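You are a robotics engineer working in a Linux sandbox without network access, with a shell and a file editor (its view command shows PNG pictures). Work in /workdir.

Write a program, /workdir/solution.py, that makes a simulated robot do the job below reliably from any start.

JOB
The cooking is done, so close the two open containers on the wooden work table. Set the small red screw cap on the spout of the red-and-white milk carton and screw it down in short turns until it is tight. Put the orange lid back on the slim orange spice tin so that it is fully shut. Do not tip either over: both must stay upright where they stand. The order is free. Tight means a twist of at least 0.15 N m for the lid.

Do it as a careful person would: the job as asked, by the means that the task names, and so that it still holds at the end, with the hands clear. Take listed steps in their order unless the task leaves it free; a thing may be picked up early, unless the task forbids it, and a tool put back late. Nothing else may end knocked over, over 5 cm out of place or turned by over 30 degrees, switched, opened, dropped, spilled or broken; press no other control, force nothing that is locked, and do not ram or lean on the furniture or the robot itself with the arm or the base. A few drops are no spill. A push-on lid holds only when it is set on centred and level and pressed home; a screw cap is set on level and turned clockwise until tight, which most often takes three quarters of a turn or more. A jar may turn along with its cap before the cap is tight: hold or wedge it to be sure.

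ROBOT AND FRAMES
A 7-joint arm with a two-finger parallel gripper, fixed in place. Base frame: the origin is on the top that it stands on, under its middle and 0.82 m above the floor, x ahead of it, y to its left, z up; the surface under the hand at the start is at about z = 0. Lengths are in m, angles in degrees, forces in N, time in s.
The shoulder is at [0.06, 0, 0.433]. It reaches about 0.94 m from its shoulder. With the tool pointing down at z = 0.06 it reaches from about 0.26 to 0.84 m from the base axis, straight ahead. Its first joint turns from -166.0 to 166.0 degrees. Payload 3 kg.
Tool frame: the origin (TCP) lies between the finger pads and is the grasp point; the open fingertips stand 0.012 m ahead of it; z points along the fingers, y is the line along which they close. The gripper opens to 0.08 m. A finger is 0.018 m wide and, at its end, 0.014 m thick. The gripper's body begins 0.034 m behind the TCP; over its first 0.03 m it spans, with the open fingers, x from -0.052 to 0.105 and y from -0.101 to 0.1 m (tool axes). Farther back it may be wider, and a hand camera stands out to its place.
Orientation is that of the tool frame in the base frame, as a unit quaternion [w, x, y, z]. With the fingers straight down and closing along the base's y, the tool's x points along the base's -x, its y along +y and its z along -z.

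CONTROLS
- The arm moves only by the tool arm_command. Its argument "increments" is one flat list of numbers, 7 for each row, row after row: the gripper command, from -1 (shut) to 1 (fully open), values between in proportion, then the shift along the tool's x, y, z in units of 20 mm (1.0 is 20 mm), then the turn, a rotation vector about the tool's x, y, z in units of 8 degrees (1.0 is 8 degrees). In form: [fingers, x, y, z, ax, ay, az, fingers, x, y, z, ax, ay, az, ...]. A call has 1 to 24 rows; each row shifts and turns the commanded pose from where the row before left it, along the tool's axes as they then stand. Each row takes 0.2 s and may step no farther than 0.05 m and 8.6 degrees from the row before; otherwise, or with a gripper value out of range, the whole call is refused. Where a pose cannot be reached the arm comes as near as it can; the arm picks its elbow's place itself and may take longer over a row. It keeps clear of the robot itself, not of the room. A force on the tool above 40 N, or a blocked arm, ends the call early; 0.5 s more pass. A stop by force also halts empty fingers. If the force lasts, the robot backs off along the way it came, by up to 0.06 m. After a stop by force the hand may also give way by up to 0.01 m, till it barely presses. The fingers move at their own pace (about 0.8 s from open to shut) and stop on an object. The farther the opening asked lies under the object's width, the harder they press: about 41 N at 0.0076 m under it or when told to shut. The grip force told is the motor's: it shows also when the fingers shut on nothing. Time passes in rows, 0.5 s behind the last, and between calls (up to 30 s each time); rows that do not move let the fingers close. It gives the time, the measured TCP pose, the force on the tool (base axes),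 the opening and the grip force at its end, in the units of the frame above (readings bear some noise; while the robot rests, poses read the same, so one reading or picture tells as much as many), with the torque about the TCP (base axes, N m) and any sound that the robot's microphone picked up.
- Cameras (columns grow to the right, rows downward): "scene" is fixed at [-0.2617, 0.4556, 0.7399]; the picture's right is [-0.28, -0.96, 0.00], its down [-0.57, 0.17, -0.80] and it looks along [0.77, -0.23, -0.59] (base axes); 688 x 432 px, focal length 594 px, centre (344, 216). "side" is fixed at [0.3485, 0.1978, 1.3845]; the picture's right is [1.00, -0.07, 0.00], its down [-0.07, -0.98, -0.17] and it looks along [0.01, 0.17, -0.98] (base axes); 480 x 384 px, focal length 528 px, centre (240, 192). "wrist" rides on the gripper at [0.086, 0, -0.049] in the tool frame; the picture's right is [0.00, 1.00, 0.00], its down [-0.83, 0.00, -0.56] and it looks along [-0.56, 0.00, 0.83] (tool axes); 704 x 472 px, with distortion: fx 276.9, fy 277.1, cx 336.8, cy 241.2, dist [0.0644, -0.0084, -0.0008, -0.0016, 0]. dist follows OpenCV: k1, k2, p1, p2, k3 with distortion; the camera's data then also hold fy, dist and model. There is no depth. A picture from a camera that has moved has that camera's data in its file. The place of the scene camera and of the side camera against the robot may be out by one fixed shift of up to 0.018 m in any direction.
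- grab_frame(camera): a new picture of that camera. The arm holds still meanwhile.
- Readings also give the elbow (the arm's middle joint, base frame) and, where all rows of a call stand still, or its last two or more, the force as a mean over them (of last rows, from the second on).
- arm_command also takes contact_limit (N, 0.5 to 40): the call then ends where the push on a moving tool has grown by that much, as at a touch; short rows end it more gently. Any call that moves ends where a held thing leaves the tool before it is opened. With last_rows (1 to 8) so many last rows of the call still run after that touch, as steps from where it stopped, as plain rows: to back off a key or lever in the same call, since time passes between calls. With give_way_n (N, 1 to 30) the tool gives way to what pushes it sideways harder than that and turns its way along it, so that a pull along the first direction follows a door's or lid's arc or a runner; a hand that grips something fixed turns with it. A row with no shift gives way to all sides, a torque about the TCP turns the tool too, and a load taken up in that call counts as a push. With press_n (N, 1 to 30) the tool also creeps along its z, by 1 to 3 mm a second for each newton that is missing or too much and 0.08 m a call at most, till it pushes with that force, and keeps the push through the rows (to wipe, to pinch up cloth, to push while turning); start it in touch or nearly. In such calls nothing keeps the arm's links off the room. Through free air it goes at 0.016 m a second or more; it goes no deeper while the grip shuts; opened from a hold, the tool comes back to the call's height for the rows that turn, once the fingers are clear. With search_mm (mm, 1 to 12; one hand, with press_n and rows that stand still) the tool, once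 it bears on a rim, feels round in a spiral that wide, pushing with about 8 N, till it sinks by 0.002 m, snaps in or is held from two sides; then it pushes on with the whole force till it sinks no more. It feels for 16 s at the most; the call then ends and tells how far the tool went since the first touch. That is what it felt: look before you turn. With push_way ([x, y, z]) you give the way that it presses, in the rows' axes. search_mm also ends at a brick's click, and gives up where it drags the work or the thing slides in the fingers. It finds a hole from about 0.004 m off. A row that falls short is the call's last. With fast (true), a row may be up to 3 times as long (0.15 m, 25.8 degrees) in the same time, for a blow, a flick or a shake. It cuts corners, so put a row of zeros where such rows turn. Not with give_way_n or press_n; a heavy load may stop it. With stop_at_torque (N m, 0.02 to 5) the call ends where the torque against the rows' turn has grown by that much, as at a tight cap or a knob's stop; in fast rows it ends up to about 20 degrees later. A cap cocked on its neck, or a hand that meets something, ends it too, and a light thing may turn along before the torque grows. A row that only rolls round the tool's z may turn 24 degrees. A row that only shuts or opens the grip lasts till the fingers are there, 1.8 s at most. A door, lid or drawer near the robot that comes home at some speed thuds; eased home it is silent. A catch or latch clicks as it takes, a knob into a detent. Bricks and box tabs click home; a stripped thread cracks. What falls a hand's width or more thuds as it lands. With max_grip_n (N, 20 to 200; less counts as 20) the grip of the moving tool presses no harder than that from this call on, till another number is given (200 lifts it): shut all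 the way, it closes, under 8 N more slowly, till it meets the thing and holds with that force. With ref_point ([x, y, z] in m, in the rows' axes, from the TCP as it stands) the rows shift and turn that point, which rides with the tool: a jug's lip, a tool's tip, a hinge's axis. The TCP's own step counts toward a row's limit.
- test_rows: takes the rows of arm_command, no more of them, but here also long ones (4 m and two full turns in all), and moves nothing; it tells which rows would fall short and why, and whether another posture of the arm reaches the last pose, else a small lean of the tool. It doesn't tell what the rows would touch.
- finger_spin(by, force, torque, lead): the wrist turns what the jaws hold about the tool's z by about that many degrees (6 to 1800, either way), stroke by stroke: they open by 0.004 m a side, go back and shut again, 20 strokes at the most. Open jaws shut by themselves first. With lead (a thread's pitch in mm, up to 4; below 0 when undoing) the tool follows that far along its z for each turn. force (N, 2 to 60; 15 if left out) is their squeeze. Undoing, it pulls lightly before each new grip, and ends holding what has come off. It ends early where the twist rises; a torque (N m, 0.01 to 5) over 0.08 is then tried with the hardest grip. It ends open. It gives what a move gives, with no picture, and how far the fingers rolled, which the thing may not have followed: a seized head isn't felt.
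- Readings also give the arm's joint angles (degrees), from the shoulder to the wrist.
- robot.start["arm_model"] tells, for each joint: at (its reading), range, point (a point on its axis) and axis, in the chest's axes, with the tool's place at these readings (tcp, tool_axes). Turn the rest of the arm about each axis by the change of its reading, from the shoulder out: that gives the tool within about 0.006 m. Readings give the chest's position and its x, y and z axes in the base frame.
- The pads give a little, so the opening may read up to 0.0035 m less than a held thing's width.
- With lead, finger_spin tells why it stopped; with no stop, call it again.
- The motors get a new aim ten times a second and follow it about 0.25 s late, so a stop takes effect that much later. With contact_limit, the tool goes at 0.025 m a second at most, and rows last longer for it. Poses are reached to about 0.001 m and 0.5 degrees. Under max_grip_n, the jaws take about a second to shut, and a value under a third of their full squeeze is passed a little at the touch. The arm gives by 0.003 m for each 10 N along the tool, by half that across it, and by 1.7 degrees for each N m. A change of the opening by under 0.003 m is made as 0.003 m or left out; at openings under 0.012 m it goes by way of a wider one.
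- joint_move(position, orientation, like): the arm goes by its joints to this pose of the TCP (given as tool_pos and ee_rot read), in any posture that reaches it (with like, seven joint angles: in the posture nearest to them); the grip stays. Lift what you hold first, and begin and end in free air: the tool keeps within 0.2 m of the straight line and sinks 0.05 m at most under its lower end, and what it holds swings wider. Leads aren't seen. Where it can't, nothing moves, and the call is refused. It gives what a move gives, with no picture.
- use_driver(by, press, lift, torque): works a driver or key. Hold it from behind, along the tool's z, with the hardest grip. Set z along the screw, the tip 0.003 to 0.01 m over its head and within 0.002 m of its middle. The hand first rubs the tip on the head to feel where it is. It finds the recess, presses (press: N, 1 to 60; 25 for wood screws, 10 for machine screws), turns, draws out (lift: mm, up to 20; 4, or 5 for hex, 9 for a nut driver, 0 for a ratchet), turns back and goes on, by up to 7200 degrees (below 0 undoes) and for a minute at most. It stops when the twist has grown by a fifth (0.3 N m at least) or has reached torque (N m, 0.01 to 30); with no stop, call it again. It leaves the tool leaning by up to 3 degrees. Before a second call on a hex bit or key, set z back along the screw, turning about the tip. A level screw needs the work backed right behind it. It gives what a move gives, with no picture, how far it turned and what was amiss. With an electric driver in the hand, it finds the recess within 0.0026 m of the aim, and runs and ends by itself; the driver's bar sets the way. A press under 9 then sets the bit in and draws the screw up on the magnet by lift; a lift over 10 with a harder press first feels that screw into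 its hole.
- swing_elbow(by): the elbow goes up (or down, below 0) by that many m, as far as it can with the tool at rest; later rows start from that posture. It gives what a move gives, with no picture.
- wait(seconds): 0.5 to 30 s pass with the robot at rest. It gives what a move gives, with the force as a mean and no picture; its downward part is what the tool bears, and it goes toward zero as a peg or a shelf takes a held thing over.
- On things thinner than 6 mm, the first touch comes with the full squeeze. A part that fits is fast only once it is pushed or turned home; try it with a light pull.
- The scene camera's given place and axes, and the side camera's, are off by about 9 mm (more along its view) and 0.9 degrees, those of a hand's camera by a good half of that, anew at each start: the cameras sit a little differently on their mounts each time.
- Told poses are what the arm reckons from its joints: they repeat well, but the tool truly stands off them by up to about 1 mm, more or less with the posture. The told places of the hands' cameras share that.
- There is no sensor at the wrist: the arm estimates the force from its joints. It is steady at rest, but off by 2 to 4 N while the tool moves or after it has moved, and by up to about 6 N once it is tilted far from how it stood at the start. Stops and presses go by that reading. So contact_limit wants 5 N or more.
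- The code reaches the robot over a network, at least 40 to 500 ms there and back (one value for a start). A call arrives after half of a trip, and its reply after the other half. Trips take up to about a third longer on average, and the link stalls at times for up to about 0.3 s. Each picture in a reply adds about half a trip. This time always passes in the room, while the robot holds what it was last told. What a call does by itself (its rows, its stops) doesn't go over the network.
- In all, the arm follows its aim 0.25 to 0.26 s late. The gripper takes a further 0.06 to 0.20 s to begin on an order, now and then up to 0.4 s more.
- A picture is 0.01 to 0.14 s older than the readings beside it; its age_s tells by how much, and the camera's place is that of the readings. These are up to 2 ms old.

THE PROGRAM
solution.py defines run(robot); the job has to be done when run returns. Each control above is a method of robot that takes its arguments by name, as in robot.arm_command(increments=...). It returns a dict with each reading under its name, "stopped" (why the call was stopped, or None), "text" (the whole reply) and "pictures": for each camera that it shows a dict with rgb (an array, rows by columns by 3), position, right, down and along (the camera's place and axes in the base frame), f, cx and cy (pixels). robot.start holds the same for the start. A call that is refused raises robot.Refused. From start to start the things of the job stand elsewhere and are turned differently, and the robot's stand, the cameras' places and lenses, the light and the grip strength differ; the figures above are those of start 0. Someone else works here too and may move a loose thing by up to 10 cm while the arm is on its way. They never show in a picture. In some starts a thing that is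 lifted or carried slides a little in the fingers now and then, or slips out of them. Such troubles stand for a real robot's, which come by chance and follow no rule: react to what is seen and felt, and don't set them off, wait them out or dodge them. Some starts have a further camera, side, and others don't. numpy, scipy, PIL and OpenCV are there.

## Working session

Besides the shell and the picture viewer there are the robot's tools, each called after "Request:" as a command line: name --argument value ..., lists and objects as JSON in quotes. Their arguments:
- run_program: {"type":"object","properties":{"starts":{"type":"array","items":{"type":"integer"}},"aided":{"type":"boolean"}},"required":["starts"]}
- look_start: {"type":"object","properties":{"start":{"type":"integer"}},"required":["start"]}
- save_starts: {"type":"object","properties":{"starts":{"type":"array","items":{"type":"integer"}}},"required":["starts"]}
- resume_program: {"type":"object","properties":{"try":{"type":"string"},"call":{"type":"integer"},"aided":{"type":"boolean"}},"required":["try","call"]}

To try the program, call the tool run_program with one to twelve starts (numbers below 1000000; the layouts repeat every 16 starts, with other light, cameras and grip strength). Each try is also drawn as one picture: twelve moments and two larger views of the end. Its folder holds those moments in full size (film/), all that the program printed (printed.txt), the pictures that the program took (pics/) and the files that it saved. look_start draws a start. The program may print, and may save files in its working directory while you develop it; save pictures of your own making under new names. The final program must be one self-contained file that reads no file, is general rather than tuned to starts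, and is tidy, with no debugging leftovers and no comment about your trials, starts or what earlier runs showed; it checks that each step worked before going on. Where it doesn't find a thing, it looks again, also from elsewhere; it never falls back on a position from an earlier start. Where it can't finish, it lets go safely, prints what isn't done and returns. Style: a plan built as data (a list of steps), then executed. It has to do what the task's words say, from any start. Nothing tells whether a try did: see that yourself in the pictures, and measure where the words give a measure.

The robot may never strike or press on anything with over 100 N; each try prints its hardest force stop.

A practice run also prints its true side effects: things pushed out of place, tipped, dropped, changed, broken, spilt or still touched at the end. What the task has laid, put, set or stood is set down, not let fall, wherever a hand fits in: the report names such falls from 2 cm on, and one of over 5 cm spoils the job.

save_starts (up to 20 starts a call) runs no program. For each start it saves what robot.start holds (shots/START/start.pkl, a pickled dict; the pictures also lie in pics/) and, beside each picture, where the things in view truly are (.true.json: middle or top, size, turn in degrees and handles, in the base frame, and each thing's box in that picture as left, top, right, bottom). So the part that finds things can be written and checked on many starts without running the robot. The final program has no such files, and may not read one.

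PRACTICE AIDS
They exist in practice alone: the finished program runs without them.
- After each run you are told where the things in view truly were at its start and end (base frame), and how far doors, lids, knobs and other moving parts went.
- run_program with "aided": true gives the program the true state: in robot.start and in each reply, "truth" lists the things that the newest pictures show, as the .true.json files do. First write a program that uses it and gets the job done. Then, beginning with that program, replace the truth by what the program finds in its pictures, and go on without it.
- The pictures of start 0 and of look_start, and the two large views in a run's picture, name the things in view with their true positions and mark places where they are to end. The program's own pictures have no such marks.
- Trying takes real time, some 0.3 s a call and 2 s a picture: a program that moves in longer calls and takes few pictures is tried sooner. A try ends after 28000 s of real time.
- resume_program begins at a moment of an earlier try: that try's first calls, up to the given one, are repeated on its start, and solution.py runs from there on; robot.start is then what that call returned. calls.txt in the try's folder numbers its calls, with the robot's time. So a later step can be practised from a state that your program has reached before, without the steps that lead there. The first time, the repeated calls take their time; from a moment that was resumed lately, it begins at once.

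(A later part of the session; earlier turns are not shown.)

```bash
cd /workdir && cat src/40_room.py src/50_arm.py
```

```text
# ---------------------------------------------------------------- the arm's build, and room for it

AMPLE_ROOM, LEAST_ROOM = 0.02, 0.003


def tool_axes(yaw, lean):
    """Fingers down, turned by yaw; a lean above 0 dips the camera's side of the hand."""
    return turn("z", yaw) @ np.diag([-1.0, 1.0, -1.0]) @ turn("y", -lean)


def yaw_and_lean(axes, near_yaw):
    yaw = np.degrees(np.arctan2(-axes[0, 1], axes[1, 1]))
    return near_yaw + wrap(yaw - near_yaw, 360), np.degrees(np.arcsin(-axes[2, 0]))


def block(xs, ys, zs):
    """Points on the faces of a box."""
    ticks = [np.linspace(low, high, 2 + int((high - low) / 0.008)) for low, high in (xs, ys, zs)]
    points = np.stack(np.meshgrid(*ticks), -1).reshape(-1, 3)
    return points[np.any((points == points.min(0)) | (points == points.max(0)), axis=1)]


HAND = np.vstack([block((-0.022, 0.022), (-0.101, 0.101), (-0.060, -0.034)),     # body, lower part
                  block((-0.032, 0.032), (-0.104, 0.104), (-0.125, -0.060)),     # body, upper part
                  block((-0.052, -0.030), (-0.017, 0.017), (-0.081, -0.044)),    # box on its back
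                  block((0.030, 0.080), (-0.007, 0.007), (-0.097, -0.065)),      # camera's stalk
                  block((0.075, 0.108), (-0.016, 0.016), (-0.081, -0.048)),      # camera
                  block((-0.045, 0.045), (-0.045, 0.090), (-0.160, -0.108))])    # last link


def hand_points(pose, opening):
    half = opening / 2
    fingers = [block((-0.010, 0.010), sides, (-0.034, 0.012)) for sides in ((half, half + 0.022), (-half - 0.022, -half))]
    return pose[:3] + np.vstack([HAND, *fingers]) @ tool_axes(*pose[3:]).T


class Build:
    """The arm's kinematics, and balls that cover its wrist and forearm."""

    def __init__(self, reading):
        model = reading["arm_model"]
        chest, chest_axes = np.array(reading["chest position"]), np.array(reading["chest axes"])
        self.rest, self.range = np.array(model["at"]), np.array(model["range"]) + [2.0, -2.0]
        self.pivots = chest + np.array(model["point"]) @ chest_axes
        self.axes = unit(np.array(model["axis"]) @ chest_axes)
        self.tcp = chest + np.array(model["tcp"]) @ chest_axes
        self.tool = (np.array(model["tool_axes"]) @ chest_axes).T
        wrist, (forearm, side, roll) = self.pivots[5], self.axes[4:]
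        neck = self.tcp + roll * np.dot(wrist - self.tcp, roll)
        self.balls = [(4, wrist + a * forearm + b * side, radius) for a, b, radius in (
            (0.0, 0.0, 0.056), (0.0, 0.04, 0.056), (0.0, 0.08, 0.054), (-0.06, 0.085, 0.045),
            (-0.12, 0.07, 0.045), (-0.18, 0.04, 0.055), (-0.24, 0.0, 0.065))]
        self.balls += [(5, neck + a * roll, 0.052) for a in (-0.04, 0.0, 0.04)] + [(5, (wrist + neck) / 2, 0.056)]

    def links(self, joints):
        """How each link is turned and shifted from where it was at the model's readings."""
        turns = Rotation.from_rotvec(self.axes * (joints - self.rest)[:, None], degrees=True).as_matrix()
        axes, shift, frames = np.eye(3), np.zeros(3), []
        for own, pivot in zip(turns, self.pivots):
            axes, shift = axes @ own, shift + axes @ (pivot - own @ pivot)
            frames.append((axes, shift))
        return frames

    def solve(self, joints, pose, locked=()):
        """The joints for a pose that lie nearest to these, or None if there are none."""
        goal = tool_axes(*pose[3:])
        for _ in range(30):
            frames = self.links(joints)
            tcp = frames[-1][0] @ self.tcp + frames[-1][1]
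            error = np.r_[pose[:3] - tcp, Rotation.from_matrix(goal @ (frames[-1][0] @ self.tool).T).as_rotvec()]
            if np.linalg.norm(error) < 0.002:
                return joints if np.all((joints > self.range[:, 0]) & (joints < self.range[:, 1])) else None
            spins = np.array([axes @ axis for (axes, _), axis in zip(frames, self.axes)])
            arms = tcp - np.array([axes @ pivot + shift for (axes, shift), pivot in zip(frames, self.pivots)])
            slopes = np.c_[np.cross(spins, arms), spins].T
            slopes[:, list(locked)] = 0
            step = np.degrees(slopes.T @ np.linalg.solve(slopes @ slopes.T + 1e-4 * np.eye(6), error))
            joints = joints + step * min(1.0, 15 / np.abs(step).max())
        return None

    def follow(self, poses):
        """The joints at each of these poses, with the elbow up at the first; None if one is out of reach."""
        bearing = azimuth(poses[0])
        joints = self.solve(np.array([bearing, 10, 0, 125, 0, 45, bearing - poses[0][3]]), poses[0], locked=(2,))
        stops = [joints]
        for start, goal in zip(poses, poses[1:]):
            for pose in line(start, goal, 0.06, 15.0):
                if joints is not None:
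                    joints = self.solve(joints, pose)
            stops.append(joints)
        return None if joints is None else stops

    def ball_places(self, joints):
        frames = self.links(joints)
        return (np.array([frames[link][0] @ centre + frames[link][1] for link, centre, _ in self.balls]),
                np.array([radius for _, _, radius in self.balls]))


def line(start, goal, step=0.04, angle=8.0):
    """Poses from start (left out) to goal, no farther apart than step and angle, in an arc round the base."""
    first, last = (np.r_[np.hypot(*pose[:2]), np.radians(azimuth(pose)), pose[2:]] for pose in (start, goal))
    way = (last - first) * [1, max(first[0], last[0]), 1, 1, 1]
    count = int(np.ceil(max(1, np.linalg.norm(way[:3]) / step, np.linalg.norm(way[3:]) / angle)))
    polar = np.linspace(first, last, count + 1)[1:]
    return np.c_[polar[:, 0] * np.cos(polar[:, 1]), polar[:, 0] * np.sin(polar[:, 1]), polar[:, 2:]]


@dataclass
class Table:
    """What is known to stand on the table."""
    feet: dict = field(default_factory=dict)
    heading: float = 0.0            # the carton's turn
    clutter: dict = field(default_factory=dict)     # the points last seen around each thing
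    columns: cKDTree = None

    def gap_to(self, kind, points):
        shape, offset = SHAPES[kind], points - self.feet[kind] * [1, 1, 0]
        if kind == "carton":
            level = np.linalg.norm(np.maximum(np.abs(offset @ turn("z", self.heading))[:, :2] - shape.radius - 0.002, 0), axis=1)
        else:
            level = np.maximum(np.linalg.norm(offset[:, :2], axis=1) - shape.radius, 0)
        return np.hypot(level, np.maximum(offset[:, 2] - shape.height, 0))

    def map_clutter(self, around, points):
        """Keep these points, but for those on the job's own things, as columns that reach down to the table."""
        self.clutter[around] = np.unique(np.round(points / 0.004), axis=0) * 0.004
        for kind in self.feet:
            self.clutter = {key: kept[self.gap_to(kind, kept) > 0.015] for key, kept in self.clutter.items()}
        tops = np.vstack(list(self.clutter.values()))
        stacked = np.vstack([(tops - depth * UP)[tops[:, 2] > depth] for depth in np.arange(0, 0.22, 0.008)])
        self.columns = cKDTree(np.unique(np.round(stacked / 0.004), axis=0) * 0.004) if len(stacked) else None

    def room(self, points, radii=0.0, besides=()):
        """The least gap between balls around these points and the things on the table, up to what is ample."""
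        gaps = [self.gap_to(kind, points) for kind in self.feet if kind not in besides]
        if self.columns is not None:
            gaps.append(self.columns.query(points, distance_upper_bound=np.max(radii) + 2 * AMPLE_ROOM)[0] - 0.002)
        return min([np.min(gap - radii) for gap in gaps] + [AMPLE_ROOM])

    def gap_along(self, foot, camera):
        """How near the line of sight to a flat part passes by the carton or the tin."""
        sight = np.linspace(foot + 0.007 * UP, camera, 60)
        return min([self.gap_to(kind, sight).min() for kind in ("carton", "tin") if kind in self.feet], default=1.0)


# ---------------------------------------------------------------- moving

TRAVEL = 0.27       # the tool crosses the table at this height or above
TOUCH = 6.0         # a push of this size counts as a touch
GIVE = 0.00025      # the tool is sent this much lower for each newton of push that is missing


def raised(pose, by):
    return pose + np.array([0.0, 0.0, by, 0.0, 0.0])


def at_height(pose, z):
    return raised(pose, z - pose[2])


def toward_middle(pose):
    """The level shift that brings a pose into the middle of the reach, where the hand can turn and lean any way."""
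    radius = np.hypot(*pose[:2])
    return np.r_[pose[:2] * (np.clip(radius, 0.46, 0.70) / radius - 1), 0.0, 0.0, 0.0]


def yaws_at(place, sweep=0.0):
    """The yaws over a place from which the wrist's range allows a clockwise turn by `sweep`."""
    return azimuth(place) + np.arange(sweep - 95.0, 196.0, 10.0 if sweep else 5.0)


class Arm:
    """Sends the tool through poses of the base frame. `pose` is where it was sent, `seen` where a look found it."""

    def __init__(self, robot):
        self.robot, self.build, self.reading = robot, Build(robot.start), robot.start
        self.pose, self.seen, self.axes = np.zeros(5), np.zeros(5), np.eye(3)
        self.opening, self.mount, self.unloaded, self.sounds = 0.08, np.zeros(6), 0.0, []
        self.look()

    def look(self):
        """Take a picture; where the tool stands off by more than the arm's resolution, reckon from there."""
        reply = self.robot.grab_frame(camera="wrist")
        self.sounds.append(str(reply.get("heard", "")))
        view = View(reply["pictures"]["wrist"], self.mount)
        (place, axes), joints = view.tool(), self.reading["joint angles"]
        self.seen = np.r_[place, yaw_and_lean(axes, joints[0] + joints[2] - joints[6])]
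        shifted, sunk = apart(self.seen, self.pose) > 0.0009, abs(place[2] - self.pose[2]) > 0.0007
        turned = Rotation.from_matrix(axes @ self.axes.T).magnitude() > np.radians(0.7)
        self.pose = np.where([shifted, shifted, sunk, turned, turned], self.seen, self.pose)
        self.axes = axes if turned else self.axes
        return view

    def send(self, poses, **options):
        """Go through the poses, one row each; False if the arm stopped on its way."""
        for first in range(0, len(poses), 24):
            rows = []
            for pose in poses[first:first + 24]:
                axes = tool_axes(*pose[3:])
                rows += [self.opening / 0.04 - 1, *((pose - self.pose)[:3] @ self.axes / 0.02),
                         *(Rotation.from_matrix(self.axes.T @ axes).as_rotvec(degrees=True) / 8)]
                self.pose, self.axes = pose, axes
            self.reading = self.robot.arm_command(increments=[round(float(x), 5) for x in rows], **options)
            self.sounds.append(str(self.reading.get("heard", "")))
            if self.reading["stopped"] or np.linalg.norm(self.reading["tool_pos"] - self.pose[:3]) > 0.008:
                say("   stopped:", (self.reading["stopped"] or self.reading["text"].split("elbow")[1])[:150], self.reading["tool_pos"], self.pose, self.reading["wrist_force"]) #D
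                self.look()
                return False
        return True

    def go(self, goal, step=0.04, angle=8.0, rests=0, **options):
        if not self.send([*line(self.pose, goal, step, angle), *[goal] * rests], **options):
            raise Trouble(f"the arm did not get there: {self.reading['stopped'] or 'out of reach'}")

    def lift_elbow(self):
        """Bring the elbow back over the line from shoulder to tool, as the plans take it to be."""
        elbow, tool = (np.subtract(place[:3], self.build.pivots[1]) for place in (self.reading["elbow"], self.pose))
        if abs(elbow @ unit(np.cross(UP, tool))) > 0.055:
            say("   swing from", self.reading["joint angles"], self.pose) #D
            self.reading = self.robot.swing_elbow(by=0.3)
            self.look()
            say("   swing to", self.reading["joint angles"], self.seen) #D

    def travel(self, goal):
        """Go up, across and down to a pose."""
        if self.pose[2] < TRAVEL - 0.003:
            self.go(at_height(self.pose, TRAVEL), 0.025)
        way = [self.pose, at_height(goal, max(goal[2], TRAVEL))]
        if not self.build.follow(way):
            way[1:1] = [pose + toward_middle(pose) for pose in way]
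        for pose in way[1:]:
            self.go(pose)
        self.lift_elbow()
        if goal[2] < TRAVEL:
            self.go(goal, 0.025)

    def joints_at(self, goal, *further):
        """The joints after travelling to a pose and at further ones; None where out of reach."""
        stops = self.build.follow([at_height(goal, max(goal[2], TRAVEL)), goal, *further])
        return stops and stops[1:]

    def within_reach(self, *poses):
        """Poses to look from, shifted together as far as it takes to reach them; None if that does not help."""
        for by in (0.0, 0.02, 0.04, 0.06, 0.08):
            shifted = [pose + by * unit(toward_middle(poses[0])) for pose in poses]
            if self.joints_at(*shifted):
                return shifted
        return None

    def settle(self, goal):
        """Come to a pose nearby as exactly as the arm can, and take the force there for no push."""
        for _ in range(3):
            self.go(goal, 0.01, rests=2)
            self.look()
            if apart(self.seen, goal) < 0.0007:
                break
            self.pose = np.r_[0.4 * goal[:2] + 0.6 * self.seen[:2], self.pose[2:]]
        self.unloaded += self.push()

    def push(self):
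        return self.reading.get("mean force", self.reading["wrist_force"])[2] - self.unloaded

    def lower(self, by):
        """Go straight down slowly, or till something is touched."""
        self.send(line(self.pose, raised(self.pose, -by), 0.0007), contact_limit=TOUCH)
        return self.look()

    def bear(self, force, goal):
        """Turn and shift sideways to a pose, going down or up so as to push with a force."""
        missing = force - self.push()
        depth = GIVE * np.clip(missing, -12.0, 7.0) * (abs(missing) > 1.5)
        self.go(at_height(goal, self.pose[2] - depth), angle=5.0, rests=2)
        return self.look()

    def press(self, force, goal):
        """Bring the push up or down to a force."""
        for _ in range(8):
            view = self.bear(force, goal)
            if abs(force - self.push()) < 2.5:
                break
        return view

    def grip(self, opening):
        self.opening = opening
        self.send([self.pose], max_grip_n=200)
        return self.reading["gripper_width"]
```

```bash
cd /workdir && cat src/60_job.py
```

```text
# ---------------------------------------------------------------- the job

class Stage(IntEnum):
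    """How far a part has come."""
    UNKNOWN = 0
    CAMERA_READY = 1
    LOOSE = 2
    HELD = 3
    SET_ON = 4
    HOME = 5
    CHECKED = 6


@dataclass(frozen=True)
class Closure:
    """How a part goes on its container."""
    container: str
    set_on: float       # height of the part's underside when it is set on
    home: float         # and when it is closed
    tilt: float         # at which it hooks over the rim
    play: float         # how far off centre it may sit
    edge_shows: bool    # whether its lower edge stands out against the container


CLOSURES = {"cap": Closure("carton", 0.1935, 0.191, 10.0, 0.00002, True),
            "lid": Closure("tin", 0.097, 0.096, 0.0, 0.0006, False)}
LEANS = (0.0, 8.0, -8.0, 14.0, -14.0, 20.0, -20.0, 25.0, -25.0, 30.0)
STROKES = (100.0, 80.0, 60.0)       # the hand's turn with one grip on the cap, as its reach allows
CAP_PRESS = 23.0                    # under it the table holds the carton with over 0.2 N m
LID_PRESS = 20.0
NUDGES = 0.0018 * np.array([[0, 0, 0], [1, 0, 0], [-1, 0, 0], [0, 1, 0], [0, -1, 0]])
HOOK = ((0.0025, 0.006, 1), (0.0025, 0.0, 1), (-0.0012, -0.0005, 1), (-0.0003, -0.002, 0))
# the part's way over the rim: its shift toward its low side, its height over the rim and its share of the tilt


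def fingertip_depth(lean):
    """How far the fingers' lowest edge lies under the grasp point."""
    return 0.012 * np.cos(np.radians(lean)) + 0.009 * np.sin(np.radians(abs(lean)))


def grasp(kind, lean, lift=0.0015):
    """A hold: the part's foot in the tool's axes, and the lean at which the part is level.

    The fingers point at the part's middle and end `lift` above its underside.
    """
    middle = SHAPES[kind].height / 2
    above = lift + fingertip_depth(lean) - middle
    return np.r_[above / np.cos(np.radians(lean)) * UP - middle * tool_axes(0.0, lean)[2], lean]


def pose_for(hold, foot, yaw, tilt=0.0):
    """The pose at which a part in this hold has its foot at a place, and is level but for the tilt."""
    return np.r_[foot - tool_axes(yaw, hold[3] + tilt) @ hold[:3], yaw, hold[3] + tilt]


def wide_for(kind, off_centre=0.0):
    """The opening with which the fingers pass by a part."""
    return min(2 * (SHAPES[kind].radius + abs(off_centre)) + 0.018, 0.08)


def rise_in_fingers(view, kind, hold, guesses):
    """How far above this hold the part between the fingers shows; gives that and the agreement."""
    place, axes = view.tool()
    return measure_height(view, kind, place + axes @ hold[:3], axes @ tool_axes(0.0, hold[3]).T, guesses)


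class Job:
    def __init__(self, robot):
        self.arm, self.table = Arm(robot), Table()
        views = [View(picture) for picture in robot.start["pictures"].values()]
        self.hints = {kind: likely_places(views, kind) for kind in SHAPES}
        self.stage = dict.fromkeys(CLOSURES, Stage.UNKNOWN)
        self.calibrated = False
        self.hold = None            # of the part in the fingers
        self.hold_bias = 0.0        # what a measure of its height there is off by
        self.taken_from = None      # its foot and the yaw when it was picked up

    # ------------------------------------------------------------ finding

    def note(self, view):
        """Update the places of the open containers and loose parts that a picture shows; gives their kinds."""
        kinds = [closure.container for part, closure in CLOSURES.items() if self.stage[part] < Stage.SET_ON]
        kinds += [part for part in CLOSURES if self.stage[part] < Stage.HELD]
        return [kind for kind in kinds if self.recognise(view, kind)]

    def recognise(self, view, kind):
        for score, guess in spot(view, kind):
            if score < 0.4 or (kind in CLOSURES and self.table.gap_along(guess, view.camera()[0]) == 0):
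                say("   (weak", kind, round(score, 2), err(kind, guess), ")") if near_truth(kind, guess) else None #D
                continue
            foot, _, agreement = measure(view, kind, guess, 0.0001 if self.calibrated else 0.005)
            say("   recognise", kind, round(score, 2), foot, round(agreement, 2), err(kind, foot)) #D
            if agreement > (0.5 if kind == "tin" else 0.6):
                self.table.feet[kind] = foot * [1, 1, 0]
                if kind == "carton":
                    self.table.heading = carton_heading(view, foot)[0]
                return True
        return False

    def lose(self, kind, near):
        self.table.feet.pop(kind, None)
        self.hints[kind].insert(0, near)

    def find(self, kind):
        """Where a thing stands. Looks from high up: toward each hint of it, then from bearings to either side."""
        hints = self.hints[kind][:3] or [self.arm.pose]
        outlooks = [(azimuth(place), np.clip(np.hypot(*place[:2]), 0.38, 0.48)) for place in hints]
        outlooks += [(np.clip(outlooks[0][0] + by, -30, 90), 0.40) for by in (25, 50, -25, -50)]
        for bearing, radius in outlooks:
            pose = np.r_[turn("z", bearing) @ [radius, 0.0, 0.42], bearing, -10.0]
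            if kind not in self.table.feet and self.arm.joints_at(pose):
                say("  look for", kind, "from", pose) #D
                self.arm.travel(pose)
                self.note(self.arm.look())
        if kind not in self.table.feet:
            raise Trouble(f"the {kind} is nowhere to be seen")
        return self.table.feet[kind]

    def look_down_on(self, kind):
        """Three pictures side by side from above a thing, at the handiest yaw from which nothing hides it."""
        foot, steps = self.table.feet[kind], ((0.02, 0.02, 0), (0.02, -0.02, 0), (-0.02, -0.02, 0))

        def cost(yaw):
            camera = foot + 0.30 * UP + tool_axes(yaw, -10.0) @ (CAMERA_PLACE + [0.03, 0, 0])
            hidden = kind in CLOSURES and self.table.gap_along(foot, camera) < 0.015
            return 1000 * hidden + abs(yaw - self.arm.pose[3]) + 2 * max(0, abs(yaw - azimuth(foot) - 20) - 70)

        for yaw in sorted(yaws_at(foot), key=cost):
            poses = self.arm.within_reach(*[np.r_[foot + 0.30 * UP + turn("z", yaw) @ step, yaw, -10.0] for step in steps])
            if poses:
                self.arm.travel(poses[0])
                views = [self.arm.look()]
                for pose in poses[1:]:
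                    self.arm.go(pose)
                    views.append(self.arm.look())
                return views
        raise Trouble(f"the {kind} is out of reach")

    def survey(self, kind):
        """Find a thing and map what stands around it."""
        for _ in range(4):
            foot = self.find(kind)
            views = self.look_down_on(kind)
            if not any(kind in self.note(view) for view in views[::-1]):
                self.lose(kind, foot)
            elif apart(foot, self.table.feet[kind]) < 0.025:
                self.table.map_clutter(kind, relief(views))
                return self.table.feet[kind]
        raise Trouble(f"the {kind} does not show from above where it seemed to be")

    def survey_container(self, kind):
        self.survey(CLOSURES[kind].container)

    def hover_over(self, pose):
        """Travel to above a pose, and see that nothing has been moved since the way down to it was planned."""
        planned = dict(self.table.feet)
        self.arm.travel(at_height(pose, TRAVEL))
        for kind in self.note(self.arm.look()):
            if kind in planned and apart(planned[kind], self.table.feet[kind]) > 0.015:
                self.table.clutter.pop(kind, None)
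                raise Trouble(f"the {kind} has been moved")
        self.table.feet.update(planned)

    def measure_close(self, view, kind):
        """Measure a thing that should be right under the hand."""
        foot, _, agreement = measure(view, kind, self.table.feet[kind])
        say("   close", kind, foot, round(agreement, 2), err(kind, foot), "tool", self.arm.seen) #D
        if agreement < 0.3 or apart(foot, self.table.feet[kind]) > 0.005:
            self.table.clutter.pop(kind, None)
            raise Trouble(f"the {kind} is no longer where it was")
        self.table.feet[kind] = foot * [1, 1, 0]
        return self.table.feet[kind]

    def calibrate_camera(self, _):
        """Look at the carton's spout from all round and from several heights, to learn how the hand's camera sits."""
        if self.calibrated:
            return
        arm, foot, seen = self.arm, self.find("carton"), []
        arm.opening = 0.08
        for yaw, height in ((5.0, 0.33), (-60.0, 0.235), (30.0, 0.27), (120.0, 0.225), (75.0, 0.30)):
            for pose in arm.within_reach(np.r_[foot[:2], height, azimuth(foot) + yaw, 0.0]) or ():
                arm.go(pose) if seen else arm.travel(pose)
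                view = arm.look()
                fits = [measure(view, "carton", guess, 0.005) for _, guess in spot(view, "carton", foot, 0.025, 1)]
                say("   spout", [(f[0], f[2]) for f in fits]) #D
                seen += [edges for _, edges, agreement in fits if agreement > 0.5]
            if not seen:
                break
        if len(seen) >= 4:
            mount, (foot,) = calibrate(arm.mount, [(foot, seen)])
            misfits = [np.median(np.abs(edges.misfit(foot, mount=mount))) for edges in seen]
            say("   calibrated", mount[:3] * 1000, np.degrees(mount[3:]), np.array(misfits), foot, err("carton", foot)) #D
            if max(misfits) < 1.2:
                arm.mount, self.table.feet["carton"], self.calibrated = mount, foot * [1, 1, 0], True
                return
        self.lose("carton", foot)
        raise Trouble("the looks at the spout do not agree")

    # ------------------------------------------------------------ choosing

    def best_yaw(self, kind, hold, foot, besides, sweep=0.0):
        """The yaw that leaves most room for hand and arm, with a part in this hold at this place.

        From there the hand must be able to turn clockwise by `sweep`. Gives (room, yaw).
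        """
        middle, choices = azimuth(foot) + 30 + sweep / 2, []
        for yaw in yaws_at(foot, sweep):
            poses = [pose_for(hold, foot, yaw - by) for by in np.arange(0.0, sweep + 1, 20.0)]
            hand = np.vstack([hand_points(pose, wide_for(kind, hold[1])) for pose in poses])
            choices.append((self.table.room(hand, besides=besides), 1e-5 * abs(yaw - middle), poses))
        best_room, best_cost, best_yaw = 0.0, 0.0, middle
        for room, cost, poses in sorted(choices, key=lambda choice: choice[1] - choice[0]):
            stops = room - cost > best_room - best_cost and self.arm.joints_at(*poses)
            if stops:
                room = min(room, *(self.table.room(*self.arm.build.ball_places(joints)) for joints in stops))
                if room - cost > best_room - best_cost:
                    best_room, best_cost, best_yaw = room, cost, poses[0][3]
        return best_room, best_yaw

    def yaw_at_container(self, kind, hold, sweep=0.0):
        container = CLOSURES[kind].container
        seat = self.table.feet[container] + CLOSURES[kind].home * UP
        return self.best_yaw(kind, hold, seat, (kind, container), sweep)

    def choose_grasp(self, kind):
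        """The hold and the yaw for picking a part up that leave room both there and at its container.

        In a tight place the hand may stand off centre: one finger then shoves the part to the middle.
        """
        slack, best = 0.036 - SHAPES[kind].radius, (0.0, None, None)
        for lean in LEANS:
            for off_centre in (0.0, slack, -slack):
                hold = grasp(kind, lean) + [0, off_centre, 0, 0]
                merit = (1 - 0.012 * abs(lean)) * (0.7 if off_centre else 1.0)
                if merit * AMPLE_ROOM <= best[0]:
                    continue
                room, yaw = self.best_yaw(kind, hold, self.table.feet[kind], (kind,))
                if room >= LEAST_ROOM:
                    room = min(room, self.yaw_at_container(kind, grasp(kind, lean))[0])
                say("   lean", lean, round(off_centre, 3), "room", round(room, 4), "yaw", round(yaw)) if room > 0 else None #D
                if room >= LEAST_ROOM and merit * room > best[0]:
                    best = (merit * room, hold, yaw)
        if best[1] is None:
            raise Trouble(f"there is no room for the hand at the {kind}")
        return best[1:]

    def choose_regrip(self, kind, sweeps):
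        """The most upright hold on a part that is set on, with the yaws at which its turn begins and ends."""
        for lean in LEANS:
            hold = grasp(kind, lean, max(0.0015, 0.016 - fingertip_depth(lean)))
            for sweep in sweeps:
                room, yaw = self.yaw_at_container(kind, hold, sweep)
                if room >= LEAST_ROOM:
                    say("   regrip", lean, sweep, yaw, room) #D
                    return hold, yaw, yaw - sweep
        raise Trouble(f"there is no room for the hand on the {kind}")

    # ------------------------------------------------------------ handling

    def holds(self, kind):
        return self.arm.opening == 0 and abs(self.arm.reading["gripper_width"] - 2 * SHAPES[kind].radius) < 0.004

    def held_foot(self):
        return self.arm.seen[:3] + tool_axes(*self.arm.seen[3:]) @ self.hold[:3]

    def take(self, kind):
        width = self.arm.grip(0.0)
        say("   grip", width, self.arm.reading["gripper_force"]) #D
        if not self.holds(kind):
            raise Trouble(f"the fingers shut to {width:.3f} m, not on the {kind}")

    def let_go(self, kind):
        self.arm.grip(wide_for(kind))
        self.hold = None

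    def pick_up(self, kind):
        arm, foot = self.arm, self.survey(kind)
        hold, yaw = self.choose_grasp(kind)
        say("  grasp", hold, yaw) #D
        arm.opening = wide_for(kind, hold[1])
        self.hover_over(pose_for(hold, foot, yaw))
        for height in (0.12, 0.06, 0.022):
            arm.go(raised(pose_for(hold, foot, yaw), height), 0.02)
            foot = self.measure_close(arm.look(), kind)
        arm.go(pose_for(hold, foot, yaw), 0.004, contact_limit=TOUCH + 2)
        self.measure_close(arm.look(), kind)
        self.take(kind)
        view = arm.look()
        place, axes = view.tool()
        self.hold = np.r_[(foot - place) @ axes * [1, 0, 1], arm.seen[4]]
        rise, agreement = rise_in_fingers(view, kind, self.hold, [0.0])
        self.hold_bias = rise if agreement > 0.5 else 0.0
        say("   hold", self.hold * [1e3, 1e3, 1e3, 1], "bias", round(rise * 1e3, 2), round(agreement, 2), true_hold(kind, view), arm.reading["joint angles"]) #D
        self.stage[kind], self.taken_from = Stage.HELD, (self.held_foot() * [1, 1, 0], yaw)
        del self.table.feet[kind]
        arm.go(at_height(arm.pose, TRAVEL), 0.02)
        self.follow_hold(arm.look(), kind)

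    def follow_hold(self, view, kind):
        """See that the part is still in the fingers, and how far it has slid down in them."""
        if not self.holds(kind):
            raise Trouble(f"the {kind} has slipped out")
        rise, agreement = rise_in_fingers(view, kind, self.hold, [0.003, 0.0, -0.003, -0.006])
        say("   in hand", round((rise - self.hold_bias) * 1e3, 2), round(agreement, 2), true_hold(kind, view)) #D
        if agreement > 0.5 and abs(rise - self.hold_bias) > 0.0005:
            self.hold = self.hold + np.r_[(rise - self.hold_bias) * tool_axes(0.0, self.hold[3])[2], 0.0]
            say("   SLID to", self.hold * [1e3, 1e3, 1e3, 1]) #D

    def put_back(self, kind):
        """Set the part in the fingers down where it was taken from."""
        foot, yaw = self.taken_from
        self.arm.travel(pose_for(self.hold, foot + 0.012 * UP, yaw))
        self.arm.lower(0.014)
        self.let_go(kind)
        self.stage[kind], self.table.feet[kind] = Stage.LOOSE, foot

    def hook_on(self, kind, rim, yaw):
        """Bring the part over a rim with one side low, draw that side up to the neck and level it."""
        ways = [[pose_for(self.hold, rim + tool_axes(yaw, 0.0)[:, 0] * np.sign(tilt) * shift + height * UP, yaw, tilt * share)
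                 for shift, height, share in HOOK] for tilt in (CLOSURES[kind].tilt, -CLOSURES[kind].tilt)]
        way = min(ways, key=lambda way: (not self.arm.joints_at(*way), abs(way[0][4])))
        self.arm.settle(way[0])
        for pose in way[1:]:
            self.arm.go(pose, 0.001, 2.0)
        self.arm.look()

    def set_on(self, kind):
        arm, closure = self.arm, CLOSURES[kind]
        container, rim = closure.container, SHAPES[closure.container].height * UP
        foot = self.table.feet[container] if container in self.table.clutter else self.survey(container)
        room, yaw = self.yaw_at_container(kind, self.hold)
        say("  set on: room", room, "yaw", yaw) #D
        if room < LEAST_ROOM:
            raise Trouble(f"there is no room for the hand at the {container}", Stage.LOOSE)
        self.hover_over(pose_for(self.hold, foot, yaw))
        for nudge in NUDGES:
            arm.go(pose_for(self.hold, foot + rim + 0.040 * UP, yaw), 0.015)
            view = arm.look()
            self.follow_hold(view, kind)
            foot = self.measure_close(view, container)
            self.hook_on(kind, foot + rim + turn("z", yaw) @ nudge, yaw)
            view = arm.lower(self.held_foot()[2] - closure.set_on + 0.001)
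            say("   lowered", self.held_foot() - foot, arm.reading["wrist_force"], seat_error(kind), arm.reading["joint angles"]) #D
            sunk = self.holds(kind) and self.held_foot()[2] < closure.set_on + 0.003
            if sunk and (kind == "lid" or self.height_on_container(view, kind) < closure.set_on + 0.0025):
                return
            arm.go(raised(arm.pose, 0.012), 0.004)
        raise Trouble(f"the {kind} does not go onto the {container}", Stage.LOOSE)

    def height_on_container(self, view, kind):
        """How high a part's underside is, taken to be centred on its container; inf if it does not show there."""
        closure = CLOSURES[kind]
        if kind == "cap":
            self.follow_flange(view)
        height, agreement = measure_height(view, kind, self.table.feet[closure.container], np.eye(3),
                                           (closure.set_on, closure.home), closure.play, closure.edge_shows)
        say("      underside", round(height, 4), round(agreement, 2), seat_error(kind)) #D
        return height if agreement > 0.25 else np.inf

    def shows_below(self, kind, height):
        """Whether a part shows on its container below a height: from where the hand is, or else from higher up."""
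        for _ in range(3):
            if self.height_on_container(self.arm.look(), kind) < height:
                return True
            self.arm.go(raised(self.arm.pose, 0.015), 0.006)
        return False

    def trace_slipped(self, kind):
        """After a slip: the part has either dropped onto its container, or has to be looked for."""
        closure, place = CLOSURES[kind], self.arm.pose[:3]
        self.let_go(kind)
        if apart(place, self.table.feet.get(closure.container, UP)) < 0.02:
            self.arm.go(at_height(self.arm.pose, SHAPES[closure.container].height + 0.03), 0.015)
            if self.shows_below(kind, closure.set_on + 0.0025):
                self.stage[kind] = Stage.SET_ON
                return
        self.stage[kind] = Stage.LOOSE
        self.lose(kind, place)

    # ------------------------------------------------------------ closing

    def follow_flange(self, view):
        foot, _, agreement = fit_outline(view, (FLANGE,), "pale", upright, self.table.feet["carton"],
                                         (0.002, 0.002, 0.0001), (10, 5, 3, 2))
        say("      flange", foot, round(agreement, 2), err("carton", foot)) #D
        if agreement > 0.25:
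            self.table.feet["carton"] = foot * [1, 1, 0]

    def follow_carton(self, view):
        """Follow the carton by the cap in the fingers or its flange, and by its top; gives its turn since the last look."""
        table = self.table
        if self.hold is None:
            self.follow_flange(view)
        else:
            table.feet["carton"] = self.held_foot() * [1, 1, 0]
        heading, agreement = max((carton_heading(view, table.feet["carton"], near) for near in (table.heading, None)),
                                 key=lambda fit: fit[1])
        say("      heading", round(heading, 1), round(agreement, 2), "tool", self.arm.seen, round(self.arm.push(), 1), self.arm.reading["torque"][2], seat_error("cap")) #D
        if agreement < 0.25:
            raise Trouble("the carton's top is not where it was")
        change = wrap(heading - table.heading, 90.0)
        table.heading += change
        return change

    def regrip(self, kind, hold, yaw, way_is_clear=False):
        """Take a part that is set on its container; by way of the travel height, unless the turn there is clear."""
        arm, closure = self.arm, CLOSURES[kind]
        arm.opening = wide_for(kind)
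        above = raised(pose_for(hold, self.table.feet[closure.container] + closure.home * UP, yaw), 0.017)
        arm.go(raised(arm.pose, 0.017), 0.006)
        arm.go(above) if way_is_clear else arm.travel(above)
        if not self.shows_below(kind, closure.set_on + 0.0025):
            self.lose(kind, above)
            raise Trouble(f"the {kind} does not sit on the {closure.container}", Stage.LOOSE)
        arm.settle(pose_for(hold, self.table.feet[closure.container] + closure.home * UP, yaw))
        self.take(kind)
        self.hold = hold

    def screw_down(self, kind):
        """Turn the cap in strokes, pressing the carton onto the table, till the carton slides round with the hand."""
        arm, heading, step = self.arm, self.table.heading, 20.0
        self.let_go(kind)
        hold, first_yaw, last_yaw = self.choose_regrip(kind, STROKES)
        lowest = FLANGE[1] + 0.0015 + fingertip_depth(hold[3])
        for stroke in range(12):
            self.regrip(kind, hold, first_yaw, way_is_clear=stroke > 0)
            foot, yaw, along = self.table.feet["carton"], first_yaw, 0
            self.follow_carton(arm.press(CAP_PRESS, pose_for(hold, foot, yaw)))
            while along < 3 and yaw - step > last_yaw - 1 and arm.seen[2] > lowest:
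                yaw -= step
                followed = -self.follow_carton(arm.bear(CAP_PRESS, pose_for(hold, foot, yaw)))
                along = along + (arm.push() > CAP_PRESS - 3) if followed > 0.7 * step else 0
                say("    step", step, "followed", round(followed, 1), "along", along) #D
                step = 7.0 if followed > 0.15 * step else 20.0
            self.follow_carton(arm.press(1.0, pose_for(hold, foot, yaw)))
            if abs(heading - self.table.heading) > 5:       # unloaded, the carton turns back with the cap
                arm.go(at_height(pose_for(hold, foot, yaw + heading - self.table.heading), arm.pose[2]), angle=5.0)
                self.table.heading = heading
            self.let_go(kind)
            if along == 3:
                return
        raise Trouble("the cap does not get tight")

    def press_home(self, kind):
        """Press the lid down; where it does not snap, ease off and try a little to each side."""
        arm = self.arm
        if self.hold is None:
            self.regrip(kind, *self.choose_regrip(kind, (0.0,))[:2])
        middle = arm.pose
        for nudge in NUDGES:
            pose = middle + np.r_[turn("z", middle[3]) @ nudge, 0.0, 0.0]
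            arm.go(at_height(pose, arm.pose[2]), 0.002)
            arm.press(LID_PRESS, pose)
            say("    press", arm.seen, arm.push(), seat_error(kind)) #D
            arm.press(1.0, pose)
            if any("snap" in sound for sound in arm.sounds):
                self.let_go(kind)
                return
            arm.go(raised(arm.pose, 0.002))
        self.stage[kind] = Stage.HELD
        raise Trouble("the lid does not snap on", Stage.LOOSE)

    def check_closed(self, kind):
        self.arm.go(raised(self.arm.pose, 0.017), 0.006)
        if not self.shows_below(kind, CLOSURES[kind].home + 0.0013):
            raise Trouble(f"the {kind} stands too high", Stage.SET_ON)

    def withdraw(self, kind, back_to=None):
        """Take the hand up and away. A part that is being carried stays in it, unless the work goes back further."""
        arm = self.arm
        arm.look()
        if self.stage[kind] == Stage.HELD and not self.holds(kind):
            self.trace_slipped(kind)
        elif back_to is not None:
            if self.stage[kind] == Stage.HELD:
                self.put_back(kind)
            self.stage[kind] = min(self.stage[kind], back_to)
        if self.stage[kind] != Stage.HELD and arm.opening == 0:
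            self.let_go(kind)
        if arm.pose[2] < TRAVEL:
            arm.send(line(arm.pose, at_height(arm.pose, TRAVEL + 0.03), 0.02))


# ---------------------------------------------------------------- the plan

@dataclass(frozen=True)
class Step:
    part: str
    task: str
    action: Callable
    gives: Stage


PLAN = [
    Step("cap", "calibrate the hand's camera", Job.calibrate_camera, Stage.CAMERA_READY),
    Step("cap", "find the carton", Job.survey_container, Stage.LOOSE),
    Step("cap", "pick up the cap", Job.pick_up, Stage.HELD),
    Step("cap", "set the cap on the spout", Job.set_on, Stage.SET_ON),
    Step("cap", "screw the cap tight", Job.screw_down, Stage.HOME),
    Step("cap", "check the cap", Job.check_closed, Stage.CHECKED),
    Step("lid", "calibrate the hand's camera", Job.calibrate_camera, Stage.CAMERA_READY),
    Step("lid", "find the tin", Job.survey_container, Stage.LOOSE),
    Step("lid", "pick up the lid", Job.pick_up, Stage.HELD),
    Step("lid", "set the lid on the tin", Job.set_on, Stage.SET_ON),
    Step("lid", "press the lid home", Job.press_home, Stage.HOME),
    Step("lid", "check the lid", Job.check_closed, Stage.CHECKED),
]
ATTEMPTS = 6


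def run(robot):
    job = Job(robot)
    for part in CLOSURES:
        for attempts_left in reversed(range(ATTEMPTS)):
            back_to = None
            try:
                for step in PLAN:
                    if step.part == part and job.stage[part] < step.gives:
                        say("STEP", step.task, job.arm.reading["t"]) #D
                        step.action(job, part)
                        job.stage[part] = step.gives
            except (Trouble, robot.Refused) as trouble:
                print(f"Could not {step.task}: {trouble}")
                back_to = getattr(trouble, "back_to", None) if attempts_left else job.stage[part]
            try:
                job.withdraw(part, back_to)
            except (Trouble, robot.Refused) as trouble:
                print(f"Could not take the hand away: {trouble}")
            if job.stage[part] == Stage.CHECKED:
                break
    undone = [step.task for step in PLAN if job.stage[step.part] < step.gives]
    print("Not done: " + "; ".join(undone) if undone else "Both containers are closed.")
```

```bash
cd /workdir && cat dev/hook.py && cat dev/sum.sh && cat dev/t_hold.py && ls; ls runs 2>/dev/null | tail -20
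```

```text
# ---- development only
import pickle, time, traceback
np.set_printoptions(precision=4, suppress=True, linewidth=200)
TRUTH = {}
NAMES = {'carton': 'milk carton', 'tin': 'cinnamon tin', 'cap': 'lid', 'lid': 'cinnamon tin lid'}
LOG = []
LINES = []
def say(*a):
    LINES.append('[%d] ' % len(LOG) + ' '.join(str(x) for x in a))
def err(kind, foot):
    t = TRUTH.get(NAMES[kind])
    return '' if t is None else 'err %s' % np.round((np.array(foot[:2]) - t['centre'][:2]) * 1000, 1)
def near_truth(kind, foot):
    t = TRUTH.get(NAMES[kind])
    return t is not None and apart(foot, t['centre']) < 0.02
def true_hold(kind, view):
    t = TRUTH.get(NAMES[kind])
    if t is None: return ''
    p, R = view.tool()
    return 'true mid %s tilt %s' % (np.round((np.array(t['centre']) - p) @ R * 1000, 1), t.get('tilt'))
def seat_error(kind):
    t, c = TRUTH.get(NAMES[kind]), TRUTH.get(NAMES[CLOSURES[kind].container])
    if t is None or c is None: return ''
    return 'part %s tilt %s cont %s yaw %s tilt %s rel %s' % (t['centre'], t.get('tilt'), c['centre'][:2], c['yaw'], c.get('tilt'), (t['yaw'] - c['yaw'] + 180) % 360 - 180)
WATCH = {}
def watch(rep):
    for t in rep.get('truth', []) or []:
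        key = t['name']
        if key not in NAMES.values() and ('almond' in key or 'centre' not in t): continue
        if 'centre' not in t: continue
        c = np.array(t['centre']); held = False
        if 'tool_pos' in rep and key in ('lid', 'cinnamon tin lid'):
            q = rep['ee_rot']; R = Rotation.from_quat([q[1], q[2], q[3], q[0]]).as_matrix()
            rel = (c - rep['tool_pos']) @ R
            held = np.linalg.norm(rel) < 0.03 and rep['gripper_force'] > 10
            if held:
                now = np.r_[rel * 1000, wrap(t['yaw'] - yaw_and_lean(R, 0)[0], 360), t['tilt'], yaw_and_lean(R, 0)[1]]
                old = WATCH.get(key + 'h')
                if old is not None and c[2] > 0.02 and (np.abs(now - old)[:3].max() > 2.2 or abs(wrap(now[3] - old[3], 360)) > 5): say('   TRUE SLIDE', key, old.round(1), '->', now.round(1), 'z', c[2])
                WATCH[key + 'h'] = now; WATCH[key] = c; continue
            WATCH.pop(key + 'h', None)
        elif key in ('lid', 'cinnamon tin lid') and key + 'h' in WATCH: continue
        if key in WATCH and np.linalg.norm(WATCH[key] - c) > 0.008 and key in (*NAMES.values(), 'glazed bowl', 'green-banded coffee cup', 'chocolate box', 'noodle box'): say('   TRUE MOVE', key, WATCH[key], '->', c, 'tilt', t.get('tilt'))
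        WATCH[key] = c
class Tap:
    def __init__(s, robot):
        s._r = robot; s.start = robot.start; s.Refused = robot.Refused; s._note(robot.start)
    def _note(s, rep):
        for t in rep.get('truth', []) or []: TRUTH[t['name']] = t
    def __getattr__(s, name):
        def call(**k):
            rep = getattr(s._r, name)(**k); s._note(rep)
            slim = {a: b for a, b in rep.items() if a != 'pictures'}
            slim['pictures'] = {c: {a: b for a, b in p.items() if a != 'rgb'} for c, p in rep.get('pictures', {}).items()}
            LOG.append((name, k, slim))
            if rep.get('heard'): say('   HEARD', rep['heard'])
            watch(rep)
            return rep
        return call
_run, _Job = run, Job
JOBS = []
class Job(_Job):
    def __init__(s, robot):
        _Job.__init__(s, robot); JOBS.append(s)
def run(robot):
    import builtins
    global print
    def print(*a):
        say('PRINT', *a); builtins.print(*a)
    t0 = time.process_time()
    try:
        _run(Tap(robot))
    except Exception:
        say(traceback.format_exc()); builtins.print(traceback.format_exc())
    finally:
        say('cpu', time.process_time() - t0)
        open('dbg.txt', 'w').write('\n'.join(LINES) + '\n')
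        j = JOBS[-1] if JOBS else None
        pickle.dump(dict(log=LOG, mount=j and j.arm.mount, clutter=j and j.table.clutter, feet=j and j.table.feet), open('log.pkl', 'wb'))
#!/bin/bash
# sum.sh RUNPREFIX : short digest of each try
cd /workdir
for d in runs/$1*; do echo "== $d"; grep -E 'PRINT|TRUE|SLID|HEARD|Traceback|Error|calibrated|grasp|lowered|regrip|check|cpu|stopped' $d/dbg.txt | grep -v 'as much as was asked' | cut -c1-${2:-170}; done
import sys; sys.path.insert(0,'/workdir/dev')
from lib import *
U=[];N=[]
for d in sorted(glob.glob('/workdir/runs/02[03]*')+['/workdir/runs/016_start5','/workdir/runs/016_start6']):
    r=Run(d); out=[]
    for c in r.file:
        v=r.view(c); place,axes=v.tool()
        w=[l[2] for l in r.log[:c] if 'gripper_width' in l[2]]; w=w[-1]['gripper_width'] if w else 0.08
        for kind,n in (('cap','lid'),('lid','cinnamon tin lid')):
            t=r.truth(c,n)
            if not t: continue
            rel=(np.array(t['centre'])-place)@axes; z=t['centre'][2]
            if np.linalg.norm(rel)<0.02 and abs(w-2*SHAPES[kind].radius)<0.003 and (z<0.01 or z>SHAPES[CLOSURES[kind].container].height+0.03) and t['tilt']<3:
                h=np.r_[(np.array(t['centre'])-SHAPES[kind].height/2*UP-place)@axes,yaw_and_lean(axes,0)[1]]
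                h[:3]+=0.004*tool_axes(0,h[3])[2]*(z>0.01)
                ri,a=rise_in_fingers(v,kind,h,[0.003,0,-0.003,-0.006] if z>0.01 else [0.0]); out.append('%s%d L%d %.1f/%.2f'%(kind[0],c,round(h[3]),ri*1000+4*(z>0.01),a))
        ca,cap=r.truth(c,'milk carton'),r.truth(c,'lid')
        if ca and cap and ca['tilt']<1 and apart(place,ca['centre'])<0.02 and place[2]<0.26 and (w>0.035 or c%4==0 or cap['centre'][2]>0.2):
            f=np.r_[ca['centre'][:2],0]; p=fit_outline(v,(FLANGE,),'pale',upright,f,(0.002,0.002,0.0001),(10,5,3,2))[0]*[1,1,0]
            hgt,a=measure_height(v,'cap',p,np.eye(3),(0.1935,0.191))
            (U if 0.19<cap['centre'][2]<0.2005 and cap['tilt']<3 else N).append((hgt*1000-(cap['centre'][2]-0.0055)*1000,a,hgt,cap['centre'][2],cap['tilt']))
    print(d[-11:],' '.join(out[:14]))
U=np.array(U);N=np.array(N)
print('seated',len(U),np.percentile(U[:,0],[0,5,50,95,100]),np.percentile(U[:,1],[0,1,5,50]))
print('not seated',len(N)); print(N[(N[:,1]>0.25)&(N[:,2]<0.196)][:,1:])
build.sh
dev
info.py
mont.py
pics
runs
shots
solution.py
src
src_v2
src_v3
start0
tile.py
v
011_start2
012_start5
013_start5
014_start6
015_start6
016_start5
016_start6
017_start5
018_start5
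019_start6
020_start0
020_start14
020_start4
020_start5
021_start15
022_start15
023_start14
023_start15
023_start5
023_start7
```

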